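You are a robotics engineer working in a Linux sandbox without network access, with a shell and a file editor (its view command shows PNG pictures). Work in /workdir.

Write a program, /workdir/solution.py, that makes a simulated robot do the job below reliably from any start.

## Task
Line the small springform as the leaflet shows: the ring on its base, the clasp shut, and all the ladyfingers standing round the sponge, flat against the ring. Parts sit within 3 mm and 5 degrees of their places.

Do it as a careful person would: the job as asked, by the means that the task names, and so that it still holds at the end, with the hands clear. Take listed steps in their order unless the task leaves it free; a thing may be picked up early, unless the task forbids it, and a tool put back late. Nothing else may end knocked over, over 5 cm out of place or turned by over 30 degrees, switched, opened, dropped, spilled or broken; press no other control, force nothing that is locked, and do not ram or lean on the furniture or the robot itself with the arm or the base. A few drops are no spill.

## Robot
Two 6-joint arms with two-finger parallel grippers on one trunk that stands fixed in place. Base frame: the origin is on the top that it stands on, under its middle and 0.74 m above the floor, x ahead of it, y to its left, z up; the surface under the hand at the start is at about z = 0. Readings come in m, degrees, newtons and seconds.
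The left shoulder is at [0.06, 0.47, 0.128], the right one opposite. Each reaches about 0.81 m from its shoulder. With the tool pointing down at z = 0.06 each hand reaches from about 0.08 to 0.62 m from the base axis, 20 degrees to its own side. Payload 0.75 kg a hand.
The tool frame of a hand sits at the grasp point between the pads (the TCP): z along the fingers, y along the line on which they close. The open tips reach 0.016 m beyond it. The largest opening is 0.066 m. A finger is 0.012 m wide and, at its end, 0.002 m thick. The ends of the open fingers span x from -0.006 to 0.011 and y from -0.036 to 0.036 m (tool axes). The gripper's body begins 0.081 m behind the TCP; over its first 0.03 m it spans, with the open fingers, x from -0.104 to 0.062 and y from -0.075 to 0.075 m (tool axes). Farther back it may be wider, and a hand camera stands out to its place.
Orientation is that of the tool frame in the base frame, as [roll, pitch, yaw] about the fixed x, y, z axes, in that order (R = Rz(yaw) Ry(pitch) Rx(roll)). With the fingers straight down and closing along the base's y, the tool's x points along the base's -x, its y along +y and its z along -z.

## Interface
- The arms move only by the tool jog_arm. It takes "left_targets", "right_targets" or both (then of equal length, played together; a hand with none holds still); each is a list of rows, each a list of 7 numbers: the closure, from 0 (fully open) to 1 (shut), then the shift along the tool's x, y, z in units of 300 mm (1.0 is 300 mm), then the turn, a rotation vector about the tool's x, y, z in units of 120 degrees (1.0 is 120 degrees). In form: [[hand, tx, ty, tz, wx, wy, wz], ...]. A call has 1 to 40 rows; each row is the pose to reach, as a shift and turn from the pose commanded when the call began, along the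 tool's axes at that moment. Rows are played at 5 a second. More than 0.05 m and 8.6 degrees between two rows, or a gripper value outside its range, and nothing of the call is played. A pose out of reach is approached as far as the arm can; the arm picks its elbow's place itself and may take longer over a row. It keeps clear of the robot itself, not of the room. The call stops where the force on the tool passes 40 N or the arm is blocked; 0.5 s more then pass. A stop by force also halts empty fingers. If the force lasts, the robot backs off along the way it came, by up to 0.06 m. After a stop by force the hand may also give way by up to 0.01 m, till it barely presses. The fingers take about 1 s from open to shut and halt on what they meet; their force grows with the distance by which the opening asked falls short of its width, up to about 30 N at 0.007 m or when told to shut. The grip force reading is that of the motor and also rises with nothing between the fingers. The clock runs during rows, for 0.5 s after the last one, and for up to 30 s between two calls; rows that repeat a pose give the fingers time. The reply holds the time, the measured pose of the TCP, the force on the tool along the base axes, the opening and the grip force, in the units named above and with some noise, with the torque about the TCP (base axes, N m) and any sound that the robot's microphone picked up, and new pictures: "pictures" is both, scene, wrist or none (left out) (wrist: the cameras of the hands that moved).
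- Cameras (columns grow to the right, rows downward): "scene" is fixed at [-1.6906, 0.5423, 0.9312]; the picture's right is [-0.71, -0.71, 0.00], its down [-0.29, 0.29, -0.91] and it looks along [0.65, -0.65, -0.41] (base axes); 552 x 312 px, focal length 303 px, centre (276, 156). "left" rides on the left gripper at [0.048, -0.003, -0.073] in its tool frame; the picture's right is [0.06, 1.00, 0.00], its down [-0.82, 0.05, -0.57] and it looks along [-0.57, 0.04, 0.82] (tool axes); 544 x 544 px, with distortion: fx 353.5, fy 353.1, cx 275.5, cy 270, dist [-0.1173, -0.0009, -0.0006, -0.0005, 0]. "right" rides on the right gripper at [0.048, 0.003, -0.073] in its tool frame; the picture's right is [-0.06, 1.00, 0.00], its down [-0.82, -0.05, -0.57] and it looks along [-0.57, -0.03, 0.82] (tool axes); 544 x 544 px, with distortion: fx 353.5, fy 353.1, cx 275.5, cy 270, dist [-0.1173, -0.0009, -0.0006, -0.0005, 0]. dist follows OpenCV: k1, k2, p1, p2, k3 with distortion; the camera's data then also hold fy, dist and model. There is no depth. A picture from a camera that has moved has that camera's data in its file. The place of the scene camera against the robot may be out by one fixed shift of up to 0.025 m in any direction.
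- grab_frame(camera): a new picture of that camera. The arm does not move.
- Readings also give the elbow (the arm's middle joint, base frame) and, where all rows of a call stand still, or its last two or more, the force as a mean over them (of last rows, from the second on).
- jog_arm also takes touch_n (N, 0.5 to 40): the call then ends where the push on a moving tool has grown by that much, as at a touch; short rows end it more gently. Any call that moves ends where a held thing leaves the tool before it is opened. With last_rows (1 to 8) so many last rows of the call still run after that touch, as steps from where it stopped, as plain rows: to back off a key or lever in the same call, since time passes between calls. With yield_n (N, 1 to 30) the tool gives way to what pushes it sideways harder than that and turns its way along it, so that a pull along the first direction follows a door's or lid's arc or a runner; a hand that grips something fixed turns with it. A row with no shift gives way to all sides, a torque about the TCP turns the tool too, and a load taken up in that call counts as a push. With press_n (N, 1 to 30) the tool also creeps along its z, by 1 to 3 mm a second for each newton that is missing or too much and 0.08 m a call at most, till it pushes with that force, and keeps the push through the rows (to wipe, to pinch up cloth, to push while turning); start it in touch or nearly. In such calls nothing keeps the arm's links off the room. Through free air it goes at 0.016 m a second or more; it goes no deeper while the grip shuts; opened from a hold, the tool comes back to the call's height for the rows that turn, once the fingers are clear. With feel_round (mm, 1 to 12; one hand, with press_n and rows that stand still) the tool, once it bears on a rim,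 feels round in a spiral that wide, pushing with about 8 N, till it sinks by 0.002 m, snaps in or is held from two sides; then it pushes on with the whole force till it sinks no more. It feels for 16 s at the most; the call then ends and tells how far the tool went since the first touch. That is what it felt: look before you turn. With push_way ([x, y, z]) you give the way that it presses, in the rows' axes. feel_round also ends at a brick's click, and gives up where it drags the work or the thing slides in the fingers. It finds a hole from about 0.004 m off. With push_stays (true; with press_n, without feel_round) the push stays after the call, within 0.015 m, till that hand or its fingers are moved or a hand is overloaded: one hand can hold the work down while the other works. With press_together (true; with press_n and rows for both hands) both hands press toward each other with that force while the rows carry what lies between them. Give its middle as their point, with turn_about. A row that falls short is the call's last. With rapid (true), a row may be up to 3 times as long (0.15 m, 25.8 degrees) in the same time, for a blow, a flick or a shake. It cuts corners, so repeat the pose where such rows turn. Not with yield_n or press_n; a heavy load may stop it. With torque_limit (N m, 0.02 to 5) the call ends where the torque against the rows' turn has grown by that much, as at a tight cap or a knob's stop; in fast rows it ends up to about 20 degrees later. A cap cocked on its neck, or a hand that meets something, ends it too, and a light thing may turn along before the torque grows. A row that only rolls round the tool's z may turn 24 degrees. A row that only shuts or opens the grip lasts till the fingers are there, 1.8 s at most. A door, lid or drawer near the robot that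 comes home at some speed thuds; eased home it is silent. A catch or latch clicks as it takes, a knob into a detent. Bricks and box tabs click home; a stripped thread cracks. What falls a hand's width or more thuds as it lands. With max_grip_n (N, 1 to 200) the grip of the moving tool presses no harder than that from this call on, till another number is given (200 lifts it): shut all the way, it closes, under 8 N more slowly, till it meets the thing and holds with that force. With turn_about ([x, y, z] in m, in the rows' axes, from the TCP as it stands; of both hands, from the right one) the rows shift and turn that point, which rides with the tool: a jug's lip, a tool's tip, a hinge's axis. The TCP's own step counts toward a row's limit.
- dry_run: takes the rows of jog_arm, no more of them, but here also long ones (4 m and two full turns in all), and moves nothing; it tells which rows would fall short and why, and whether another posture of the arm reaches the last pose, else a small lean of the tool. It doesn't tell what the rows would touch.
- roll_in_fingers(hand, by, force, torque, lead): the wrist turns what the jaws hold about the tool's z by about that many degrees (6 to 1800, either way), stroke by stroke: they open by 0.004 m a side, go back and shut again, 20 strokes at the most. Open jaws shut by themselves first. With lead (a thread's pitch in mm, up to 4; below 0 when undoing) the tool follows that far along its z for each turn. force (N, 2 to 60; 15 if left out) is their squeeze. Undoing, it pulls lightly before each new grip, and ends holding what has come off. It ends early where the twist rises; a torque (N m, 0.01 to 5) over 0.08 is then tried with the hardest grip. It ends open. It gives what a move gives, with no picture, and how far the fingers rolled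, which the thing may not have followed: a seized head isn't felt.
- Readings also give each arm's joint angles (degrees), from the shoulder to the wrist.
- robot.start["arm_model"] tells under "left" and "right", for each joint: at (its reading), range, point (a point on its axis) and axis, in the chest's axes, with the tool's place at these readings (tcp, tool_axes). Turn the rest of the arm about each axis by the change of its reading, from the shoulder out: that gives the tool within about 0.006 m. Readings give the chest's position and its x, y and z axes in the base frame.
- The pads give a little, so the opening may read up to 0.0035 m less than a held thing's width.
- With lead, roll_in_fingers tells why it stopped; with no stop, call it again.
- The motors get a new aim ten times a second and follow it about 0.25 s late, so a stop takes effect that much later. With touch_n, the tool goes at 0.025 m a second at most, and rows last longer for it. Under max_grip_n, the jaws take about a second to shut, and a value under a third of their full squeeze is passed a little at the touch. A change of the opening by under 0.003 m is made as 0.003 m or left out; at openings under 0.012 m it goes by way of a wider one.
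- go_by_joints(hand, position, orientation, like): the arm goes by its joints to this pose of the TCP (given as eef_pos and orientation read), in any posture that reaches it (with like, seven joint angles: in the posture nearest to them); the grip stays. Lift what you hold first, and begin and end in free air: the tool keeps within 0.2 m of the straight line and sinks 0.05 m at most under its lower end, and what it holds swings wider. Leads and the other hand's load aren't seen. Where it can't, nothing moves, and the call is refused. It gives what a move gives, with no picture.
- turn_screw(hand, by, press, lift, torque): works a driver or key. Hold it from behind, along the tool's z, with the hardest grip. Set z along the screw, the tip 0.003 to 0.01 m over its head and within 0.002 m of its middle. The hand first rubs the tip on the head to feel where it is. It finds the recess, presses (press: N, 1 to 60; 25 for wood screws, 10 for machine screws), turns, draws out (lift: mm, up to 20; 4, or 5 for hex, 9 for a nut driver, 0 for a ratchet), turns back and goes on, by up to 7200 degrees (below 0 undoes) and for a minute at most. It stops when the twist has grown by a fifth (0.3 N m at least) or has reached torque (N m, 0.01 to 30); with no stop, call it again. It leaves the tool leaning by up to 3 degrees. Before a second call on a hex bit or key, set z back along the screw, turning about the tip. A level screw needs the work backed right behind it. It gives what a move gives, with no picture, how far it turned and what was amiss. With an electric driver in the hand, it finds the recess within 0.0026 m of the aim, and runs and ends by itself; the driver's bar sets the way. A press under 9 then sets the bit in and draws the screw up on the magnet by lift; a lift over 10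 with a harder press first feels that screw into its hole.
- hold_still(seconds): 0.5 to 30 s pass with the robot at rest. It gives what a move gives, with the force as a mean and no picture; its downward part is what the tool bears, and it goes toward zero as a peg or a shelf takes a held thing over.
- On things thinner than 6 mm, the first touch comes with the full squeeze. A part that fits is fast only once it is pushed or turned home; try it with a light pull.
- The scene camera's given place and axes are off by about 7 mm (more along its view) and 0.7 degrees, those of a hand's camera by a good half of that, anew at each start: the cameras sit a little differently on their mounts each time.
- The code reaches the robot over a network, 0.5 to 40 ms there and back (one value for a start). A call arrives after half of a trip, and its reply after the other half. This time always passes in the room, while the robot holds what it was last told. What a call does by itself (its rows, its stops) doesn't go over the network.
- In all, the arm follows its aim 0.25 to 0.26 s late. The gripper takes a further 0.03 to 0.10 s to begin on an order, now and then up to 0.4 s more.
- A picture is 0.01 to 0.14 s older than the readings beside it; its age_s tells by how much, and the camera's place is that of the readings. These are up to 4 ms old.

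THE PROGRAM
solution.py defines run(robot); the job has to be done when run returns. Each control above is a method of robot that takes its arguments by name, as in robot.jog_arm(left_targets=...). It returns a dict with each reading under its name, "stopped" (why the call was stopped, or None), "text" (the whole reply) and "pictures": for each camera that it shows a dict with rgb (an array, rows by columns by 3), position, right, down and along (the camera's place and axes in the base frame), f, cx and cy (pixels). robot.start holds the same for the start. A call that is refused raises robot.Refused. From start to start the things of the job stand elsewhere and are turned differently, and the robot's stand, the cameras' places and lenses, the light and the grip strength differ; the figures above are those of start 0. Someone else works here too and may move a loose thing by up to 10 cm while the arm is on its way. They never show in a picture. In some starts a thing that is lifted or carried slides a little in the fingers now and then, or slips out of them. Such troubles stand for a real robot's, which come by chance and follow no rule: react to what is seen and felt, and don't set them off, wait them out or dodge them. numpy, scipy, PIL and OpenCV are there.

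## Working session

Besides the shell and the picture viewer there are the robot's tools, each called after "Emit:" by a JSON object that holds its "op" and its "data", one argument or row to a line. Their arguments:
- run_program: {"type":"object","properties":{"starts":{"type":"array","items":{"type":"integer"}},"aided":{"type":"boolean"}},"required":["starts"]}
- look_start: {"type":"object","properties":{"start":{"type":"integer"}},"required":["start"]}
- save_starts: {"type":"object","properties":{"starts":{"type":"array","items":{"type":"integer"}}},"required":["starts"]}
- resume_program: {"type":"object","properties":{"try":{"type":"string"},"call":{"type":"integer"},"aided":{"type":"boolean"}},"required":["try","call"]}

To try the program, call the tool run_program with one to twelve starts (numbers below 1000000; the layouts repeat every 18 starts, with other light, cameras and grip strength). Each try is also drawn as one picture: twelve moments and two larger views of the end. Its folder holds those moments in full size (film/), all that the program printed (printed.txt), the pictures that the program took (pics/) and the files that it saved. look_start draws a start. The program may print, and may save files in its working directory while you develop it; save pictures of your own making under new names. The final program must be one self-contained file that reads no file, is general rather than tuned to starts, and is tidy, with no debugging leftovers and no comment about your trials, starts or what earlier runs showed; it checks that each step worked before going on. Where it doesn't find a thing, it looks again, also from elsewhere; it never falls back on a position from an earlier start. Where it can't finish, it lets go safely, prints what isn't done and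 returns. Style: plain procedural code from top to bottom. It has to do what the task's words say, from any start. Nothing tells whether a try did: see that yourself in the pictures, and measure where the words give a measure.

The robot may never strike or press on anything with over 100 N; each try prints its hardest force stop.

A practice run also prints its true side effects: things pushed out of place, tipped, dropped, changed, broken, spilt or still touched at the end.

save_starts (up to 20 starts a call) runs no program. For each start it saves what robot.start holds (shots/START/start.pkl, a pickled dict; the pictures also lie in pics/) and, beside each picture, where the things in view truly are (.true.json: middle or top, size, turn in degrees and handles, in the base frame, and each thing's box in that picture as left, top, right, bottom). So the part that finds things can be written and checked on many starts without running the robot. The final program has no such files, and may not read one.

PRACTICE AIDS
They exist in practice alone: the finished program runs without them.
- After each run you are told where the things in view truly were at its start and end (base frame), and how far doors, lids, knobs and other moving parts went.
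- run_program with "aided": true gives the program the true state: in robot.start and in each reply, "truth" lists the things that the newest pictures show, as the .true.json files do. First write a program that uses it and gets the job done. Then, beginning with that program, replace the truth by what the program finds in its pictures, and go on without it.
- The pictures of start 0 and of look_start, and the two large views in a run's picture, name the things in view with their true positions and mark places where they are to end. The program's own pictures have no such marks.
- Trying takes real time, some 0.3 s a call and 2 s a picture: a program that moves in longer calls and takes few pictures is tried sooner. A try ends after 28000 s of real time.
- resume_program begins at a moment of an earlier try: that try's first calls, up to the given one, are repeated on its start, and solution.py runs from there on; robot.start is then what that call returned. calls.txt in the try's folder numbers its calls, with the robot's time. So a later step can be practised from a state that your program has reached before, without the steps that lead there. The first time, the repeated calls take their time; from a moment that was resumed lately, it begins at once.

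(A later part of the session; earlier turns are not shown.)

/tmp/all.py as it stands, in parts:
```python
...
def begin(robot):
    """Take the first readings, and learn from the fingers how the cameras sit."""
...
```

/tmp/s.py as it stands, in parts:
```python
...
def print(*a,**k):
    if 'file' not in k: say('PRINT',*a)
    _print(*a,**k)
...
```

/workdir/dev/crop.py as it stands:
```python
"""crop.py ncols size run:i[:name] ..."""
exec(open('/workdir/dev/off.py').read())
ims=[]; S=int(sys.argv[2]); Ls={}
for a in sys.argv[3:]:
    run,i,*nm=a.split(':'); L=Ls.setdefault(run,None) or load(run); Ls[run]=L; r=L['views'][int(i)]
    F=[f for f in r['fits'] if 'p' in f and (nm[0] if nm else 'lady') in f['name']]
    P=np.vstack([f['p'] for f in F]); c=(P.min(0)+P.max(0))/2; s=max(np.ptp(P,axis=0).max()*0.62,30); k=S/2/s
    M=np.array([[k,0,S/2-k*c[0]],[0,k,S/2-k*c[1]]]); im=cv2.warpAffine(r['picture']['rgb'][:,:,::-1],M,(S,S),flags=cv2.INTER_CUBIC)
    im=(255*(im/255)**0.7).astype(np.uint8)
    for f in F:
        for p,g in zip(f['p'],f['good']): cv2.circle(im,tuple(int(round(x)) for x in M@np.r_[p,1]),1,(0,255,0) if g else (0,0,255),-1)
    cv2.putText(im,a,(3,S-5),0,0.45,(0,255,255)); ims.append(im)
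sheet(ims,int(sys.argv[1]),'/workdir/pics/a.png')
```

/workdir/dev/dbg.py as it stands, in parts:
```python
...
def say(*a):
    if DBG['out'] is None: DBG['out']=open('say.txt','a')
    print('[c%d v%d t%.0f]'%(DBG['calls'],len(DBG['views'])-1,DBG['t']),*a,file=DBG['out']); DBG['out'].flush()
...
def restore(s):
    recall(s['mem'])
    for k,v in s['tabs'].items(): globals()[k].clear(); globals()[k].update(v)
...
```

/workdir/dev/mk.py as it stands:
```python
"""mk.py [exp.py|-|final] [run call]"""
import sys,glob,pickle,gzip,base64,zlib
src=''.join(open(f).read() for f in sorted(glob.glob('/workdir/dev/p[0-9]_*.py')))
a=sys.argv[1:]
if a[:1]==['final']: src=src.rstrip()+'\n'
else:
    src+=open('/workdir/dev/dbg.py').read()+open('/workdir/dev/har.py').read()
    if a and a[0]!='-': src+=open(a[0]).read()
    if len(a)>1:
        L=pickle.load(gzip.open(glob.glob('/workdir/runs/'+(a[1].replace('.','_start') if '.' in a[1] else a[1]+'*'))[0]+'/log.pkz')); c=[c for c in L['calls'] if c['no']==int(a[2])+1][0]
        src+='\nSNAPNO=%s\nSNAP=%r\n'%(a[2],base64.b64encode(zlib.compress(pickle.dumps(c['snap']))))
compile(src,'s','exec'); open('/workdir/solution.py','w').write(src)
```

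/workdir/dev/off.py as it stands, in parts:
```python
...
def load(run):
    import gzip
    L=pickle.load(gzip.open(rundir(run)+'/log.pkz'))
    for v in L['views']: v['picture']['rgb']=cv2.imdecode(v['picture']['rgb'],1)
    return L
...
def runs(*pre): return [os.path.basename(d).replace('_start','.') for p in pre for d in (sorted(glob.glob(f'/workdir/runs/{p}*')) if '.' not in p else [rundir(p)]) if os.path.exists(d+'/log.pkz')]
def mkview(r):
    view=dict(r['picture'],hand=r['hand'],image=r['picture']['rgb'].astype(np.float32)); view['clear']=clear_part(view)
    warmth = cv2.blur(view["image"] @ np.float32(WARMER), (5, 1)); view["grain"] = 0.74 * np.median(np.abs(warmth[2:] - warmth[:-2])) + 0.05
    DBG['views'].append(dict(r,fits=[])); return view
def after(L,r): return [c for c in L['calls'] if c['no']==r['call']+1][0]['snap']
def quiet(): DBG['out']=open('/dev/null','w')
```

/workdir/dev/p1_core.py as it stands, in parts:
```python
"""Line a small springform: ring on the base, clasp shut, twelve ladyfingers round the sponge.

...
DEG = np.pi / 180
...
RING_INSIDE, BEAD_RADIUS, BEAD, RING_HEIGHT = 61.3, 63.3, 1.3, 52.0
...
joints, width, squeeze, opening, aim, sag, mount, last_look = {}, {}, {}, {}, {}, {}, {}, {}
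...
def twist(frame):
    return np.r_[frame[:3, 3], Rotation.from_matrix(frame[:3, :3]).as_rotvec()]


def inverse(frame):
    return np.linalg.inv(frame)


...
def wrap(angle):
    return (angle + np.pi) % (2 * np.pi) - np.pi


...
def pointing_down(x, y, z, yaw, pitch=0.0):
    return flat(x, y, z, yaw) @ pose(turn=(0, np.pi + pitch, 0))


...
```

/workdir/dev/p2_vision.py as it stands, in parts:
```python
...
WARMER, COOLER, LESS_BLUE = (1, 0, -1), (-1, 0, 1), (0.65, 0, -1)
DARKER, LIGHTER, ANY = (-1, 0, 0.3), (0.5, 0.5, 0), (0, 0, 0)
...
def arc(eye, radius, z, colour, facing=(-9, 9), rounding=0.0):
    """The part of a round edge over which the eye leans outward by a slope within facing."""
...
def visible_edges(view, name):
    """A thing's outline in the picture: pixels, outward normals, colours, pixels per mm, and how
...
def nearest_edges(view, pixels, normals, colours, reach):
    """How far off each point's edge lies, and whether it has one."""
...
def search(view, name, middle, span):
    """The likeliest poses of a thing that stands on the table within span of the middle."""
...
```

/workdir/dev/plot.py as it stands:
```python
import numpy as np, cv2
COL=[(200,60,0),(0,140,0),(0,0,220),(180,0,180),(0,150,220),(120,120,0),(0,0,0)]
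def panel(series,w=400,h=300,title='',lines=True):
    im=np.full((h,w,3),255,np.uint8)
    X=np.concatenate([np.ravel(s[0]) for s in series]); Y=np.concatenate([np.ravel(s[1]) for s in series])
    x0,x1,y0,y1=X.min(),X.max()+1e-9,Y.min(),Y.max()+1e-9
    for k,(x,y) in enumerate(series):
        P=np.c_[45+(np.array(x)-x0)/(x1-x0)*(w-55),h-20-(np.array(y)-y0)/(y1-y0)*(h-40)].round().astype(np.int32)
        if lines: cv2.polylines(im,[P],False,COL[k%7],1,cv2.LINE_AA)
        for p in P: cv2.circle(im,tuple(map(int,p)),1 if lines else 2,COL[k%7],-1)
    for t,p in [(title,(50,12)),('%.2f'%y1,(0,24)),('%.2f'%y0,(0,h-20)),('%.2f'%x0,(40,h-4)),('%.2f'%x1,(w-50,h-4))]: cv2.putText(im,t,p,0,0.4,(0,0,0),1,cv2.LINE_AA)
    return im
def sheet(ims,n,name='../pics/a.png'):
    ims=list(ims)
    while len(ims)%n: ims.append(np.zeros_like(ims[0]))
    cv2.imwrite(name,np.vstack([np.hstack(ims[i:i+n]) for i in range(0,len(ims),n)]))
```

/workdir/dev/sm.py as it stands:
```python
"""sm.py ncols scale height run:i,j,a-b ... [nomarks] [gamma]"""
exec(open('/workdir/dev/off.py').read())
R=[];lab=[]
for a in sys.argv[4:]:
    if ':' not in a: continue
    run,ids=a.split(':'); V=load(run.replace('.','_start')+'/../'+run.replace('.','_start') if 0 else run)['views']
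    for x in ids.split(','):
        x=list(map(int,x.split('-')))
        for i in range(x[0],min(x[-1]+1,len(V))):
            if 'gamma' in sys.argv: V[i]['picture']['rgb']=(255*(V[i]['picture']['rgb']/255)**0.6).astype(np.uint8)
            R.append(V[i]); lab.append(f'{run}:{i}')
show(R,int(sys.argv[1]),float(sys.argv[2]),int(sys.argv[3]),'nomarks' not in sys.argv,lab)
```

```bash
cd /workdir/dev; cat > ev.py <<'E'
"""ev.py runprefix: troubles and the true errors at the last check"""
import sys,glob,re,numpy as np
for d in sorted(glob.glob('/workdir/runs/%s*'%sys.argv[1].replace('.','_start')),key=lambda d:int(d.split('start')[-1])):
    S=open(d+'/say.txt').read().split('\n'); out=[]; last={}
    for l in S:
        if 'PRINT' in l: out.append(re.sub(r' t\d+\] PRINT( Trying again:)?',']',l).replace('ladyfinger ','L'))
        if 'Traceback' in l: out.append('CRASH')
        if 'heard' in l and 'click' not in l: out.append(l[:70])
        m=re.search(r'CHECK ladyfinger (\d+) r (\S+) az (\S+) .* yaw (\S+) TRUE r (\S+) az (\S+) z (\S+) tilt (\S+)(?: yaw (\S+))?',l)
        if m: last[int(m[1])]=[float(x or 0) for x in m.groups()[1:]]
    msg=''
    if last:
        k=np.array(sorted(last)); A=np.array([last[i] for i in k]); w=lambda a:(a+180)%360-180
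        daz=w(A[:,4]-15-30*k); e=np.hypot(A[:,3]-55.2,daz*0.963)
        msg='n%d r %.1f..%.1f daz %.1f..%.1f (est bias %.1f) maxerr %.1f tilt %d yaw %.1f'%(len(k),A[:,3].min(),A[:,3].max(),daz.min(),daz.max(),np.mean(w(A[:,4]-A[:,1])),e.max(),A[:,6].max(),np.abs(A[:,7]+daz).max())
    print(d.split('/')[-1],msg,*out,sep=' | ')
E
python3 ev.py 022; S=../runs/022_start; echo; grep -v "^.* move" ${S}1/say.txt | sed -n 3,22p | cut -c1-150; echo; sed -n 14,22p ${S}7/say.txt | cut -c1-330; echo; tail -22 ${S}8/say.txt | head -8 | cut -c1-150; grep -A6 "grip left" ${S}8/say.txt | cut -c1-150
```

```text
022_start0 | n4 r 54.5..56.9 daz -0.9..1.7 (est bias -0.3) maxerr 1.7 tilt 1 yaw 1.7 | [c186 v65] L5 has slipped | [c189 v67] L5 has slipped | [c192 v69] L5 has slipped | [c195 v71] L5 has slipped
022_start1 |  | [c15 v7] the ring has been moved | [c21 v9] the ring has been moved | [c27 v11] the ring has been moved | [c33 v13] the ring has been moved
022_start3 | n12 r 53.4..56.6 daz -1.5..3.4 (est bias 0.6) maxerr 3.3 tilt 0 yaw 3.4 | [c53 v20] the lever did not swing over
022_start4 | n12 r 54.4..56.9 daz -1.8..0.7 (est bias -0.1) maxerr 1.8 tilt 0 yaw 1.8 | [c51 v19] the lever did not swing over
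022_start5 | n12 r 53.2..56.7 daz -2.9..1.9 (est bias -0.4) maxerr 3.4 tilt 0 yaw 2.9 | [c258 v95] L8 is not seen in the pan | [c272 v97] L8 is not at its place
022_start6 | n3 r 55.1..55.5 daz 1.1..2.4 (est bias 0.1) maxerr 2.3 tilt 0 yaw 2.4 | [c8 v4] the ring has been moved | [c168 v58] L3 is not at its place | [c186 v62] L3 is not at its place | [c204 v66] L3 is not at its place | [c218 v68] L3 is not at its place
022_start7 |  | [c14 v6] the left arm was stopped: out of reach | [c22 v9] the left arm was stopped: out of reach | [c30 v12] the left arm was stopped: out of reach | [c38 v15] the left arm was stopped: out of reach
022_start8 |  | [c20 v9] the ring has slipped | [c23 v11] the ring has slipped | [c25 v13] the ring has slipped | [c27 v15] the ring has slipped

[c2 v2 t5]   fit base OK n209 q0.86 chi1 d4.3 (274.5 -38.8 0.0 yaw 0.0 lean 0.0) 
[c2 v2 t5]   fit base OK n211 q0.86 chi1 d15.2 (275.7 -38.6 0.0 yaw 0.0 lean 0.0) 
[c2 v2 t5]   fit base FAIL n196 q0.41 chi11 d0.0 (248.0 -14.0 0.0 yaw 0.0 lean 0.0) 
[c4 v3 t8]   fit ring OK n203 q0.76 chi2 d1.1 (252.8 349.8 0.0 yaw -0.0 lean 0.0) 
[c4 v3 t8]   fit ring FAIL n218 q0.46 chi10 d0.0 (270.0 368.0 0.0 yaw 0.0 lean 0.0) 
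[c4 v3 t8]   fit ring OK n203 q0.77 chi2 d14.7 (252.7 349.8 0.0 yaw -0.0 lean 0.0) 
[c4 v3 t8]   fit ring OK n202 q0.77 chi0 d0.0 (252.7 349.7 -0.0 yaw -160.5 lean 0.0) 
[c4 v3 t8]   fit lever unseen 17
[c6 v4 t10]   fit ring OK n218 q0.81 chi0 d1.0 (251.9 350.1 -0.0 yaw 0.0 lean 0.0) 
[c6 v4 t10]   fit ring OK n219 q0.81 chi0 d0.0 (252.0 350.0 -0.0 yaw -57.5 lean 0.0) 
[c6 v4 t10]   fit lever unseen 14
[c9 v5 t17]   fit ring OK n218 q0.81 chi2 d7.8 (256.8 347.4 -0.0 yaw 0.0 lean 0.0) 
[c9 v5 t17]   fit ring OK n218 q0.82 chi0 d0.0 (256.8 347.4 -0.0 yaw -60.0 lean 0.0) 
[c9 v5 t17]   fit lever OK n31 q1.00 chi0 d0.3 (12.0 -67.6 28.0 yaw -90.3 lean 0.0) ring
[c13 v6 t25]   fit ring OK n92 q0.63 chi11 d3.9 (256.6 350.1 -0.0 yaw -60.6 lean 0.0) 
[c15 v7 t26]   fit ring FAIL n64 q0.53 chi1 d0.0 (256.6 350.1 -0.0 yaw -60.6 lean 0.0) 
[c18 v8 t31]   fit ring OK n219 q0.88 chi1 d1.3 (253.9 348.8 -0.0 yaw -60.6 lean 0.0) 
[c18 v8 t31]   fit ring OK n220 q0.74 chi2 d22.6 (260.4 349.7 -0.0 yaw -60.6 lean 0.0) 
[c18 v8 t31]   fit ring FAIL n219 q0.18 chi6 d0.0 (226.6 358.1 0.0 yaw -60.6 lean 0.0) 
[c18 v8 t31]   fit ring OK n219 q0.89 chi0 d0.1 (253.8 348.8 -0.0 yaw -59.6 lean 0.0) 

[c6 v4 t7]   fit ring OK n218 q0.78 chi3 d1.7 (221.4 354.6 0.0 yaw -0.0 lean 0.0) 
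[c6 v4 t7]   fit ring OK n218 q0.79 chi0 d0.0 (221.2 354.6 0.0 yaw -40.5 lean 0.0) 
[c6 v4 t7]   fit lever unseen 17
[c8 v4 t14] move left [271.  376.7 173.1] yaw -140 err [ 0.6  1.9 -1.7] [-0.1  0.6  0.2] F [-6.7, 0.3, -2.6] w 66.0
[c9 v5 t14]   fit ring OK n207 q0.81 chi2 d4.5 (224.8 356.7 0.0 yaw -0.0 lean 0.0) 
[c9 v5 t14]   fit ring OK n206 q0.81 chi0 d0.0 (224.7 356.8 0.0 yaw -41.0 lean 0.0) 
[c9 v5 t14]   fit lever OK n31 q1.00 chi0 d0.1 (12.0 -67.6 28.0 yaw -90.0 lean 0.0) ring
[c11 v5 t21] move left [164.7 372.7 135. ] yaw 79 err [ 1.4 -0.1  4.3] [-1.1 -1.   0.2] F [4.2, -1.2, 2.8] w 30.1
[c12 v5 t23] move left [164.7 372.7  88. ] yaw 79 err [ 0.3 -0.2 -0.4] [ 0.2  0.4 -0.1] F [2.3, 0.9, 4.0] w 30.1

[c16 v7 t25] move left [224.1 434.8  43. ] yaw 44 err [ 1.1 -0.2  0.2] [-0.2  0.1  0. ] F [0.4, -2.4, 2.8] w 29.9
[c17 v8 t25]   fit ring OK n42 q0.79 chi3 d1.2 (264.5 387.0 0.0 yaw -76.1 lean 0.0) 
[c18 v8 t26] grip left (0,) {} w 3.1 f 33.2 F [1.1, -1.0, 2.2]
[c19 v8 t28] move left [225.4 434.6  93. ] yaw 44 err [-0.8  1.6  0.4] [ 0.2 -0.2 -0.1] F [0.2, 0.5, -6.2] w 3.1
[c20 v9 t28]   fit ring unseen 8
[c20 v9 t28]   fit ring unseen 8
[c20 v9 t28] PRINT Trying again: the ring has slipped
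[c21 v10 t28] MISHAP left {'left': 3.1, 'right': 66.0} {'left': 33.1, 'right': 0.1} {'left': 0, 'right': 66.0}
[c18 v8 t26] grip left (0,) {} w 3.1 f 33.2 F [1.1, -1.0, 2.2]
[c19 v8 t28] move left [225.4 434.6  93. ] yaw 44 err [-0.8  1.6  0.4] [ 0.2 -0.2 -0.1] F [0.2, 0.5, -6.2] w 3.1
[c20 v9 t28]   fit ring unseen 8
[c20 v9 t28]   fit ring unseen 8
[c20 v9 t28] PRINT Trying again: the ring has slipped
[c21 v10 t28] MISHAP left {'left': 3.1, 'right': 66.0} {'left': 33.1, 'right': 0.1} {'left': 0, 'right': 66.0}
[c22 v10 t29] move left [223.9 435.6 135. ] yaw 44 err [-0.4  1.   0.3] [-0.  -0.2 -0.1] F [1.4, -0.2, -6.2] w 3.1
```

```bash
cd /workdir/dev; S=../runs/022_start; sed -n 23,27p ${S}7/say.txt | cut -c1-420; grep -E "^\[c18[2-7] " ${S}0/say.txt | cut -c1-130;  grep -E "CHECK ladyfinger 3" ${S}6/say.txt | cut -c1-130; python3 sm.py 4 0.7 440 022.1:3,4,6,7 022.8:6,8,9 022.0:64,65 022.6:58 022.5:94,95 gamma
```

```text
[c13 v6 t23]   fit ring OK n74 q0.89 chi6 d2.4 (223.5 355.8 -0.0 yaw -40.7 lean 0.0) 
[c14 v6 t24] !! None ["left hand out of reach, approached as far as the arm can: row 3 (row 3: the arm would meet the robot's body; short by 0.005 m and 0.0 degrees)"]
[c14 v6 t24] move left [163.3 371.2  71. ] yaw 79 err [-0.5  0.4  5.7] [ 0.3  0.1 -0.4] F [2.1, -0.8, 4.4] w 30.1
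[c14 v6 t24] PRINT Trying again: the left arm was stopped: out of reach
[c15 v7 t24] MISHAP right {'left': 30.099999999999998, 'right': 66.0} {'left': 0.1, 'right': 0.0} {'left': 30, 'right': 66.0}
[c182 v63 t221] grip right (7.5, 8) {'rows': 1} w 9.2 f 10.2 F [0.9, 1.4, 5.7]
[c183 v63 t223] move right [ 303.7 -262.7  178. ] yaw -1 err [ 0.6 -1.2  1.6] [-0.2 -0.1 -0. ] F [0.3, 1.0, -5.4] w 9.2
[c184 v64 t223]   fit ladyfinger 5 OK n59 q1.00 chi2 d1.0 (2.6 0.6 35.5 | 0.5 177.6 -1.4) right
[c185 v64 t227] move right [200.5 -64.  176.4] yaw -54 err [-2.3  0.5 -3.8] [-0.2  0.3  0.2] F [-2.7, -10.0, -2.8] w 9.2
[c186 v65 t227]   fit ladyfinger 5 FAIL n58 q0.81 chi1 d0.0 (2.6 0.6 35.5 | 0.5 177.6 -1.4) right
[c186 v65 t227]   fit ladyfinger 5 FAIL n57 q0.75 chi0 d0.0 (2.6 0.6 35.5 | 0.5 177.6 -1.4) right
[c186 v65 t227]   fit ladyfinger 5 FAIL n81 q0.59 chi4 d0.0 (2.6 0.6 35.5 | 0.5 177.6 -1.4) right
[c186 v65 t227] PRINT Trying again: ladyfinger 5 has slipped
[c187 v66 t227] MISHAP right {'left': 17.6, 'right': 9.2} {'left': 0.2, 'right': 10.2} {'left': 18, 'right': 7.5}
[c160 v55 t199]    CHECK ladyfinger 3 r 56.6 az 104.8 z 57.8 out -0.1 tang 0.2 yaw 0.3 TRUE r 56.8 az 104.6 z 57 tilt 0
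[c162 v56 t200]    CHECK ladyfinger 3 r 56.6 az 104.3 z 54.5 out -0.1 tang 0.2 yaw 0.6 TRUE r 56.8 az 104.6 z 54 tilt 0
[c164 v57 t202]    CHECK ladyfinger 3 r 56.6 az 104.7 z 56.0 out -0.2 tang 0.3 yaw 0.2 TRUE r 56.8 az 104.6 z 55 tilt 0
[c168 v58 t207]    CHECK ladyfinger 3 r 55.8 az 108.7 z 49.1 out -0.4 tang 0.0 yaw -2.9 TRUE r 56.4 az 107.8 z 49 tilt 0
[c178 v59 t218]    CHECK ladyfinger 3 r 56.9 az 105.0 z 59.1 out 0.5 tang 1.4 yaw 0.4 TRUE r 56.4 az 105.5 z 59 tilt 1
[c180 v60 t219]    CHECK ladyfinger 3 r 56.2 az 106.6 z 54.2 out 0.2 tang 0.0 yaw -1.3 TRUE r 55.5 az 107.4 z 54 tilt 1
[c182 v61 t220]    CHECK ladyfinger 3 r 56.9 az 105.1 z 56.2 out 0.0 tang 0.4 yaw 0.1 TRUE r 56.4 az 105.5 z 56 tilt 1
[c186 v62 t225]    CHECK ladyfinger 3 r 56.3 az 108.1 z 49.2 out -0.7 tang 0.1 yaw -2.6 TRUE r 56.8 az 106.9 z 49 tilt 0
[c196 v63 t238]    CHECK ladyfinger 3 r 56.8 az 106.0 z 57.4 out -0.3 tang 1.0 yaw -0.7 TRUE r 56.4 az 105.5 z 57 tilt 0
[c198 v64 t239]    CHECK ladyfinger 3 r 56.8 az 104.6 z 54.6 out -0.2 tang 0.6 yaw 0.7 TRUE r 57.3 az 103.8 z 54 tilt 1
[c200 v65 t240]    CHECK ladyfinger 3 r 56.5 az 105.2 z 57.7 out -0.1 tang 0.2 yaw -0.0 TRUE r 56.8 az 104.6 z 57 tilt 2
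[c204 v66 t244]    CHECK ladyfinger 3 r 55.8 az 107.7 z 49.2 out -0.7 tang 0.0 yaw -1.8 TRUE r 55.9 az 106.4 z 49 tilt 0
[c214 v67 t256]    CHECK ladyfinger 3 r 55.9 az 105.4 z 58.2 out -0.0 tang 0.3 yaw 0.0 TRUE r 55.9 az 104.1 z 58 tilt 1
[c218 v68 t261]    CHECK ladyfinger 3 r 55.4 az 108.3 z 49.2 out -0.5 tang 0.0 yaw -2.2 TRUE r 55.5 az 107.4 z 49 tilt 0
```

View /workdir/pics/a.png

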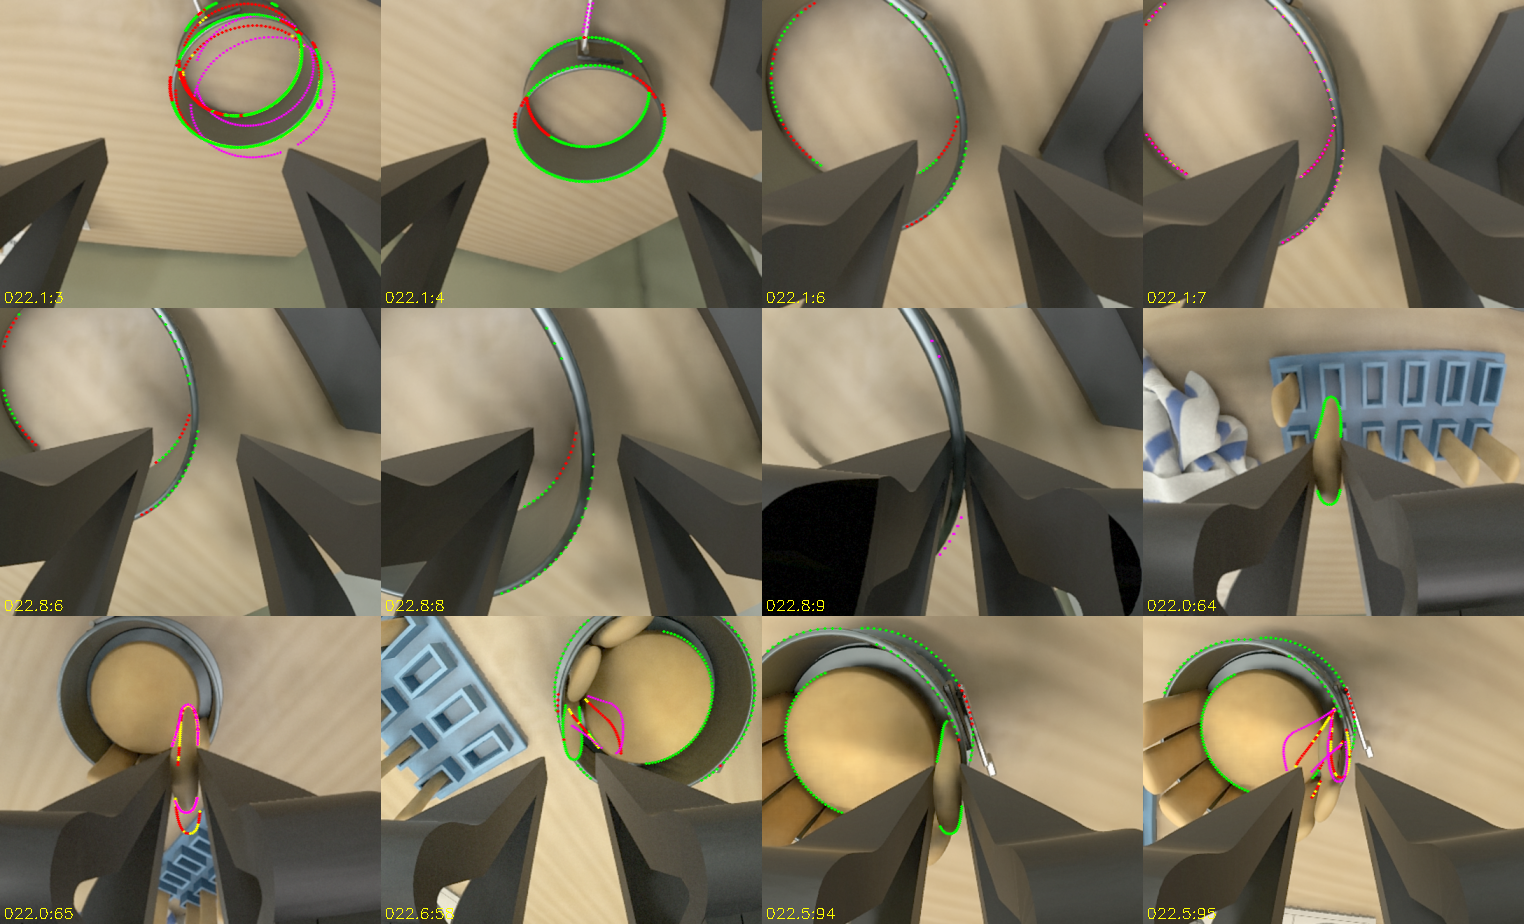

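```bash
cd /workdir/dev; cat > t9.py <<'E'
exec(open('off.py').read()); quiet()
import collections
R=collections.defaultdict(list); orig=ring_outline; top=RING_HEIGHT-1.2
bins=[-9,-.5,-.3,-.15,-.05,.05,.15,.3,9]
kinds={'outW':(BEAD_RADIUS,top,WARMER,BEAD),'outA':(BEAD_RADIUS,top,ANY,BEAD),'inC':(BEAD_RADIUS,top,COOLER,-BEAD),'inA':(BEAD_RADIUS,top,ANY,-BEAD),'footin':(RING_INSIDE,0,DARKER,0),'footout':(RING_INSIDE+1.7,.5,LIGHTER,0)}
for run in runs('012','022'):
    L=load(run)
    for i,r in enumerate(L['views'][:45]):
        if not any(f['name']=='ring' and f['ok'] for f in r['fits']): continue
        restore(after(L,r))
        if 'ring' not in parent: continue
        joints.update(r['snap']['tabs']['joints']); v=mkview(r); st=r['snap']['mem'][2].get('ring')
        for k,(rad,z,col,ro) in kinds.items():
            for b in range(len(bins)-1):
                ring_outline=lambda eye:[arc(eye,rad,z,col,(bins[b],bins[b+1]),ro)]
                try: px,n,c,sc,_=visible_edges(v,'ring')
                except Exception: continue
                if not len(px): continue
                o,f=nearest_edges(v,px,n,c,2+int(np.median(sc)/2))
                R[st,k,b]+=list(zip(f,f&(np.abs(o)<1.3*np.hypot(.6,.3*sc)),o/sc))
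print(bins)
for st in (None,'left','base'):
    for k in kinds:
        if st=='base' and 'foot' in k: continue
        print('%5s %7s'%(st,k),*['%3.0f%%%+.1f'%(100*A[:,1].mean(),np.median(A[A[:,0]>0,2]) if A[:,0].any() else 0) if len(A)>15 else '    -   ' for b in range(len(bins)-1) for A in [np.array(R[st,k,b],float)]])
E
python3 t9.py; S=../runs/022_start; grep -E "^\[c21[1-7] " ${S}6/say.txt | grep -E "move|grip" | cut -c1-130
cat > hist.py <<'E'
import sys,re,collections
for run in sys.argv[1:]:
    H=collections.defaultdict(list)
    for l in open('/workdir/runs/%s/say.txt'%run.replace('.','_start')):
        m=re.search(r'CHECK ladyfinger (\d+) r (\S+) az (\S+) z (\S+).* yaw (\S+) TRUE r (\S+) az (\S+) z (\S+)',l)
        if m:
            k=int(m[1]); w=lambda a:(float(a)-15-30*k+180)%360-180
            H[k].append(('h' if float(m[8])>50 else '')+'%.1f/%.1f'%(w(m[3]),w(m[7]))+('' if float(m[8])>50 else '(r%.0f)'%float(m[6])))
    print(run,*['L%d '%k+' '.join(H[k][-3:]) for k in H],sep=' | ')
E
python3 hist.py 022.3 022.4 022.5 022.6
```

```text
[-9, -0.5, -0.3, -0.15, -0.05, 0.05, 0.15, 0.3, 9]
 None    outW  99%-0.1  88%-0.2  71%-0.4  54%-0.4  47%-0.4  42%-0.2  21%-0.3  10%-0.6
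 None    outA  93%-0.0  94%-0.1  79%-0.3  59%-0.4  50%-0.4  55%-0.1  31%-0.1  13%+0.0
 None     inC  66%-0.5  57%-0.5  40%-0.7  28%-0.7  27%-0.5  26%-0.4  17%-0.2  10%-0.4
 None     inA  70%+0.3  78%-0.1  62%-0.4  36%-0.5  45%-0.3  65%-0.0  68%+0.2  90%-0.1
 None  footin  93%+0.0  88%+0.0  62%-0.2  37%-0.0  37%-0.3     -        -        -   
 None footout     -        -        -     10%+1.1  35%+0.5  54%+0.3  73%+0.2  84%-0.0
 left    outW     -    100%-0.1  98%-0.2 100%-0.2  16%+0.2  55%-0.1  10%+0.6     -   
 left    outA     -    100%-0.1  99%-0.1 100%-0.1  84%-0.3  73%-0.1  83%-0.4     -   
 left     inC     -        -     37%-0.5  34%-0.5  24%-0.4  62%-0.1  70%+0.1     -   
 left     inA     -        -     70%-0.3  59%-0.3  56%-0.3  66%-0.1 100%-0.0     -   
 left  footin  62%+0.0  90%-0.0     -        -        -        -        -        -   
 left footout     -        -        -        -     20%+0.2  10%+0.6     -        -   
 base    outW  98%-0.1  96%-0.0  96%-0.1  86%-0.1  40%-0.4  42%-0.4  45%-0.4  52%+0.1
 base    outA  98%-0.0  95%+0.1  96%+0.1  88%+0.1  66%-0.1  54%-0.2  33%-0.5  50%-0.3
 base     inC  87%-0.4  89%-0.3  73%-0.4  64%-0.4  64%-0.3  45%-0.3  34%-0.2  27%-0.6
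 base     inA  90%+0.0  96%+0.0  93%-0.1  81%-0.2  74%-0.2  66%-0.2  69%-0.0  83%-0.1
[c211 v66 t253] grip right (11.3,) {'rows': 1} w 11.2 f 0.1 F [-0.8, -0.5, 1.2]
[c212 v66 t254] grip right (7.699999999999999, 8) {'rows': 1} w 9.2 f 8.4 F [-2.1, -2.8, 2.7]
[c213 v66 t256] move right [ 205.9 -111.9   91.7] yaw 60 err [0.1 0.5 1.1] [0.3 0.  0. ] F [1.4, 1.9, -3.4] w 9.2
[c215 v67 t258] move right [ 205.9 -112.3   81.6] yaw 60 err [0.8 2.7 1.8] [ 0.5 -0.2  0.2] F [1.2, 1.1, 10.6] w 9.2
[c216 v67 t259] grip right (20, 8) {} w 20.2 f 0.1 F [0.9, 0.2, 2.9]
[c217 v67 t261] move right [ 206.2 -110.9  135. ] yaw 60 err [ 0.1 -2.5 -2.4] [-0.5  0.4 -0.1] F [-0.5, 1.3, -3.8] w 20.2
022.3 | L1 h0.7/0.7 0.9/1.7(r54) -0.4/0.9(r56) | L2 h1.0/0.9 0.3/0.4(r55) -0.9/-1.3(r57) | L3 h0.6/0.5 0.9/1.1(r55) -0.8/-1.1(r55) | L4 h-0.3/-0.4 0.9/0.7(r55) -0.4/-1.5(r55) | L5 h0.0/0.0 0.9/0.9(r56) -0.1/-0.6(r55) | L6 h0.0/-0.5 -0.4/0.3(r56) -0.9/-0.2(r53) | L7 h-1.0/-0.4 -0.6/1.7(r54) 0.0/0.6(r54) | L8 h0.6/2.7 1.4/3.1(r54) 2.0/3.1(r54) | L9 h-0.5/2.8 0.4/2.8(r54) 1.5/3.4(r55) | L10 h-0.3/1.8 1.2/2.9(r56) 1.1/2.9(r56) | L11 h-0.7/1.3 -1.7/0.9(r56) 0.1/0.9(r56) | L12 h-0.4/1.1 -0.7/1.7(r56) -0.1/1.7(r56)
022.4 | L1 h0.4/-0.5 0.0/0.7(r56) -0.4/0.7(r56) | L2 h1.2/0.8 0.3/0.8(r56) 0.7/0.4(r57) | L3 h0.8/-0.8 0.2/0.6(r56) 0.5/0.6(r56) | L4 h-0.3/-1.5 -0.5/-1.3(r56) -1.0/-1.5(r56) | L5 h0.3/-0.5 -0.2/-1.2(r55) -0.8/-1.2(r55) | L6 h-0.6/-0.8 -0.1/-0.8(r54) -0.1/-1.5(r55) | L7 h-1.0/-0.8 -1.3/-1.8(r55) -0.3/-1.8(r55) | L8 h-0.8/-0.9 -0.4/-0.9(r54) -0.4/-0.9(r54) | L9 h-1.0/-0.8 0.1/-0.1(r55) -0.3/-0.1(r55) | L10 h-0.2/0.5 -0.3/-0.5(r55) -0.5/-0.5(r55) | L11 h0.2/0.1 -0.6/0.1(r55) -0.6/0.1(r55) | L12 h1.4/1.3 -0.3/0.7(r55) -0.4/0.7(r55)
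022.5 | L1 h-0.1/-0.3 -0.3/-0.5(r55) -1.4/-0.1(r57) | L2 h0.3/-0.6 0.7/0.4(r55) -0.4/-0.3(r57) | L3 h0.4/-0.1 0.3/-0.1(r55) -0.8/-1.7(r57) | L4 h-0.8/-1.5 0.9/0.7(r56) -0.4/-1.3(r56) | L5 h-0.4/-1.3 -0.2/-0.9(r55) -1.0/-2.9(r55) | L6 h-0.6/-0.8 -0.5/-0.7(r53) -1.1/-2.3(r55) | L7 h-0.5/-0.5 0.6/0.6(r55) -1.9/-2.9(r53) | L8 h-0.1/-0.9 -0.9/-0.6(r54) 0.6/-0.6(r54) | L9 h-0.7/-0.1 -1.6/0.8(r53) 1.2/0.8(r53) | L10 h-1.3/-0.5 0.7/0.6(r55) 0.9/0.6(r55) | L11 h-1.4/0.4 -1.3/0.0(r56) -0.1/0.0(r56) | L12 h-0.3/1.3 -0.2/1.9(r56) 0.3/1.9(r56)
022.6 | L1 h0.3/0.0 0.4/1.1(r55) | L2 h0.6/0.9 1.6/2.0(r56) | L3 2.7/1.4(r56) h0.4/-0.9 3.3/2.4(r56)
```

```bash
cd /workdir/dev; cat > x8.py <<'E'

def experiment(robot):
    import re
    begin(robot)
    def probe(hand,c,az,yaw,z,pitch=0):
        D=np.arange(230,70,-5.)
        P=[pointing_down(c[0]+d*np.cos(az*DEG),c[1]+d*np.sin(az*DEG),z,wrap((az+yaw)*DEG),pitch*DEG) for d in D]
        S=[twist(inverse(aim[hand])@f) for f in P]
        try: r=robot.r.dry_run(**{hand+'_targets':[np.r_[0.5,s[:3]/300,s[3:]/(120*DEG)].tolist() for s in S]})
        except Exception as e: return str(e)[:40]
        m=re.search(r"rows? (\d+)[^:(]*: the arm would meet",r['text'])
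        if az==-45 and yaw==90 and z==43: say(r['text'][:400])
        return int(D[int(m[1])-1]) if m else '-'
    for z in (43,135):
        for az in (-45,0): say('shoulder z',z,'az',az,[(y,probe('left',(60,470),az,y,z)) for y in (0,45,90,135,-45,-90,-135)])
    for z in (85,135,180):
        for az in (-30,-60): say('post z',z,'az',az,[(y,probe('right',(0,0),az,y,z)) for y in (0,45,90,135,-45)])
E
python3 mk.py x8.py; python3 crop.py 3 420 022.5:95 022.5:97 022.0:65; grep -E "^\[c258 " ../runs/022_start5/say.txt | cut -c1-120
```

```text
[c258 v95 t305]   fit base OK n89 q0.89 chi0 d0.3 (210.4 -84.8 0.1 yaw -5.3 lean 0.0) 
[c258 v95 t305]   fit ring OK n39 q0.97 chi1 d0.1 (-0.9 -0.7 3.0 yaw -139.5 lean 0.1) base
[c258 v95 t305]   fit ladyfinger 8 FAIL n54 q0.57 chi4 d0.0 (-14.4 -54.8 46.0 yaw -15.4 lean 0.0) ring
[c258 v95 t305]   fit ladyfinger 8 FAIL n43 q0.40 chi15 d0.0 (-11.5 -43.9 44.5 yaw -15.0 lean 20.0) ring
[c258 v95 t305] PRINT Trying again: ladyfinger 8 is not seen in the pan
```

Emit:
{"op": "run_program", "data": {
  "starts": [7],
  "aided": true
}}

```text
start 7: the program ran to its end; ended at 1 s after 58 calls; force stops 0; side effects: none; picture: runs/023_start7/film.png
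truly, at the start (base frame, m): small pan base middle [0.342, 0.083, 0.015], turned 179.0 degrees; small pan ring middle [0.221, 0.352, 0.026], turned -40.0 degrees; ladyfinger middle [0.291, -0.291, 0.052], turned 159.0 degrees; ladyfinger middle [0.304, -0.258, 0.052], turned 159.0 degrees; ladyfinger middle [0.317, -0.224, 0.052], turned 159.0 degrees; ladyfinger middle [0.33, -0.191, 0.052], turned 159.0 degrees; ladyfinger middle [0.343, -0.157, 0.052], turned 159.0 degrees; ladyfinger middle [0.356, -0.124, 0.052], turned 159.0 degrees; ladyfinger middle [0.239, -0.271, 0.052], turned 159.0 degrees; ladyfinger middle [0.252, -0.238, 0.052], turned 159.0 degrees; ladyfinger middle [0.264, -0.204, 0.052], turned 159.0 degrees; ladyfinger middle [0.277, -0.171, 0.052], turned 159.0 degrees; ladyfinger middle [0.29, -0.137, 0.052], turned 159.0 degrees; ladyfinger middle [0.303, -0.103, 0.052], turned 159.0 degrees; springform leaflet middle [0.559, 0.014, 0.133], turned -84.0 degrees; biscuit rack middle [0.297, -0.197, 0.015], turned -111.0 degrees
truly, at the end (base frame, m): small pan base middle [0.342, 0.083, 0.015], turned 179.0 degrees; small pan ring middle [0.221, 0.352, 0.026], turned -40.0 degrees; ladyfinger middle [0.291, -0.291, 0.052], turned 159.0 degrees; ladyfinger middle [0.304, -0.258, 0.052], turned 159.0 degrees; ladyfinger middle [0.317, -0.224, 0.052], turned 159.0 degrees; ladyfinger middle [0.33, -0.191, 0.052], turned 159.0 degrees; ladyfinger middle [0.343, -0.157, 0.052], turned 159.0 degrees; ladyfinger middle [0.356, -0.124, 0.052], turned 159.0 degrees; ladyfinger middle [0.239, -0.271, 0.052], turned 159.0 degrees; ladyfinger middle [0.252, -0.238, 0.052], turned 159.0 degrees; ladyfinger middle [0.264, -0.204, 0.052], turned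 159.0 degrees; ladyfinger middle [0.277, -0.171, 0.052], turned 159.0 degrees; ladyfinger middle [0.29, -0.137, 0.052], turned 159.0 degrees; ladyfinger middle [0.303, -0.103, 0.052], turned 159.0 degrees; springform leaflet middle [0.559, 0.014, 0.133], turned -84.0 degrees; biscuit rack middle [0.297, -0.197, 0.015], turned -111.0 degrees
```

```bash
cd /workdir; tail -11 runs/023_start7/say.txt
```

```text
[c0 v1 t0] left hand would fall short: row 13, 14, 15, 16, 17, 18, 19, 20, 21, 22, 23, 24, 25, 26, 27, 28, 29, 30, 31, 32 (row 13: the arm would meet the robot's body; short by 0.005 m and 0.0 degrees; no clear posture reaches the last pose from here)
[c0 v1 t0] shoulder z 43 az -45 [(0, 125), (45, 165), (90, 170), (135, 160), (-45, 160), (-90, 170), (-135, 165)]
[c0 v1 t0] shoulder z 43 az 0 [(0, 125), (45, 165), (90, 165), (135, 160), (-45, 160), (-90, 165), (-135, 165)]
[c0 v1 t0] shoulder z 135 az -45 [(0, '-'), (45, '-'), (90, 80), (135, '-'), (-45, 75), (-90, 80), (-135, '-')]
[c0 v1 t0] shoulder z 135 az 0 [(0, '-'), (45, '-'), (90, 80), (135, '-'), (-45, 75), (-90, 75), (-135, '-')]
[c0 v1 t0] post z 85 az -30 [(0, '-'), (45, '-'), (90, 75), (135, '-'), (-45, '-')]
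[c0 v1 t0] post z 85 az -60 [(0, '-'), (45, '-'), (90, 75), (135, '-'), (-45, '-')]
[c0 v1 t0] post z 135 az -30 [(0, '-'), (45, '-'), (90, '-'), (135, '-'), (-45, '-')]
[c0 v1 t0] post z 135 az -60 [(0, '-'), (45, '-'), (90, '-'), (135, '-'), (-45, '-')]
[c0 v1 t0] post z 180 az -30 [(0, '-'), (45, '-'), (90, '-'), (135, '-'), (-45, '-')]
[c0 v1 t0] post z 180 az -60 [(0, '-'), (45, '-'), (90, '-'), (135, '-'), (-45, '-')]
```

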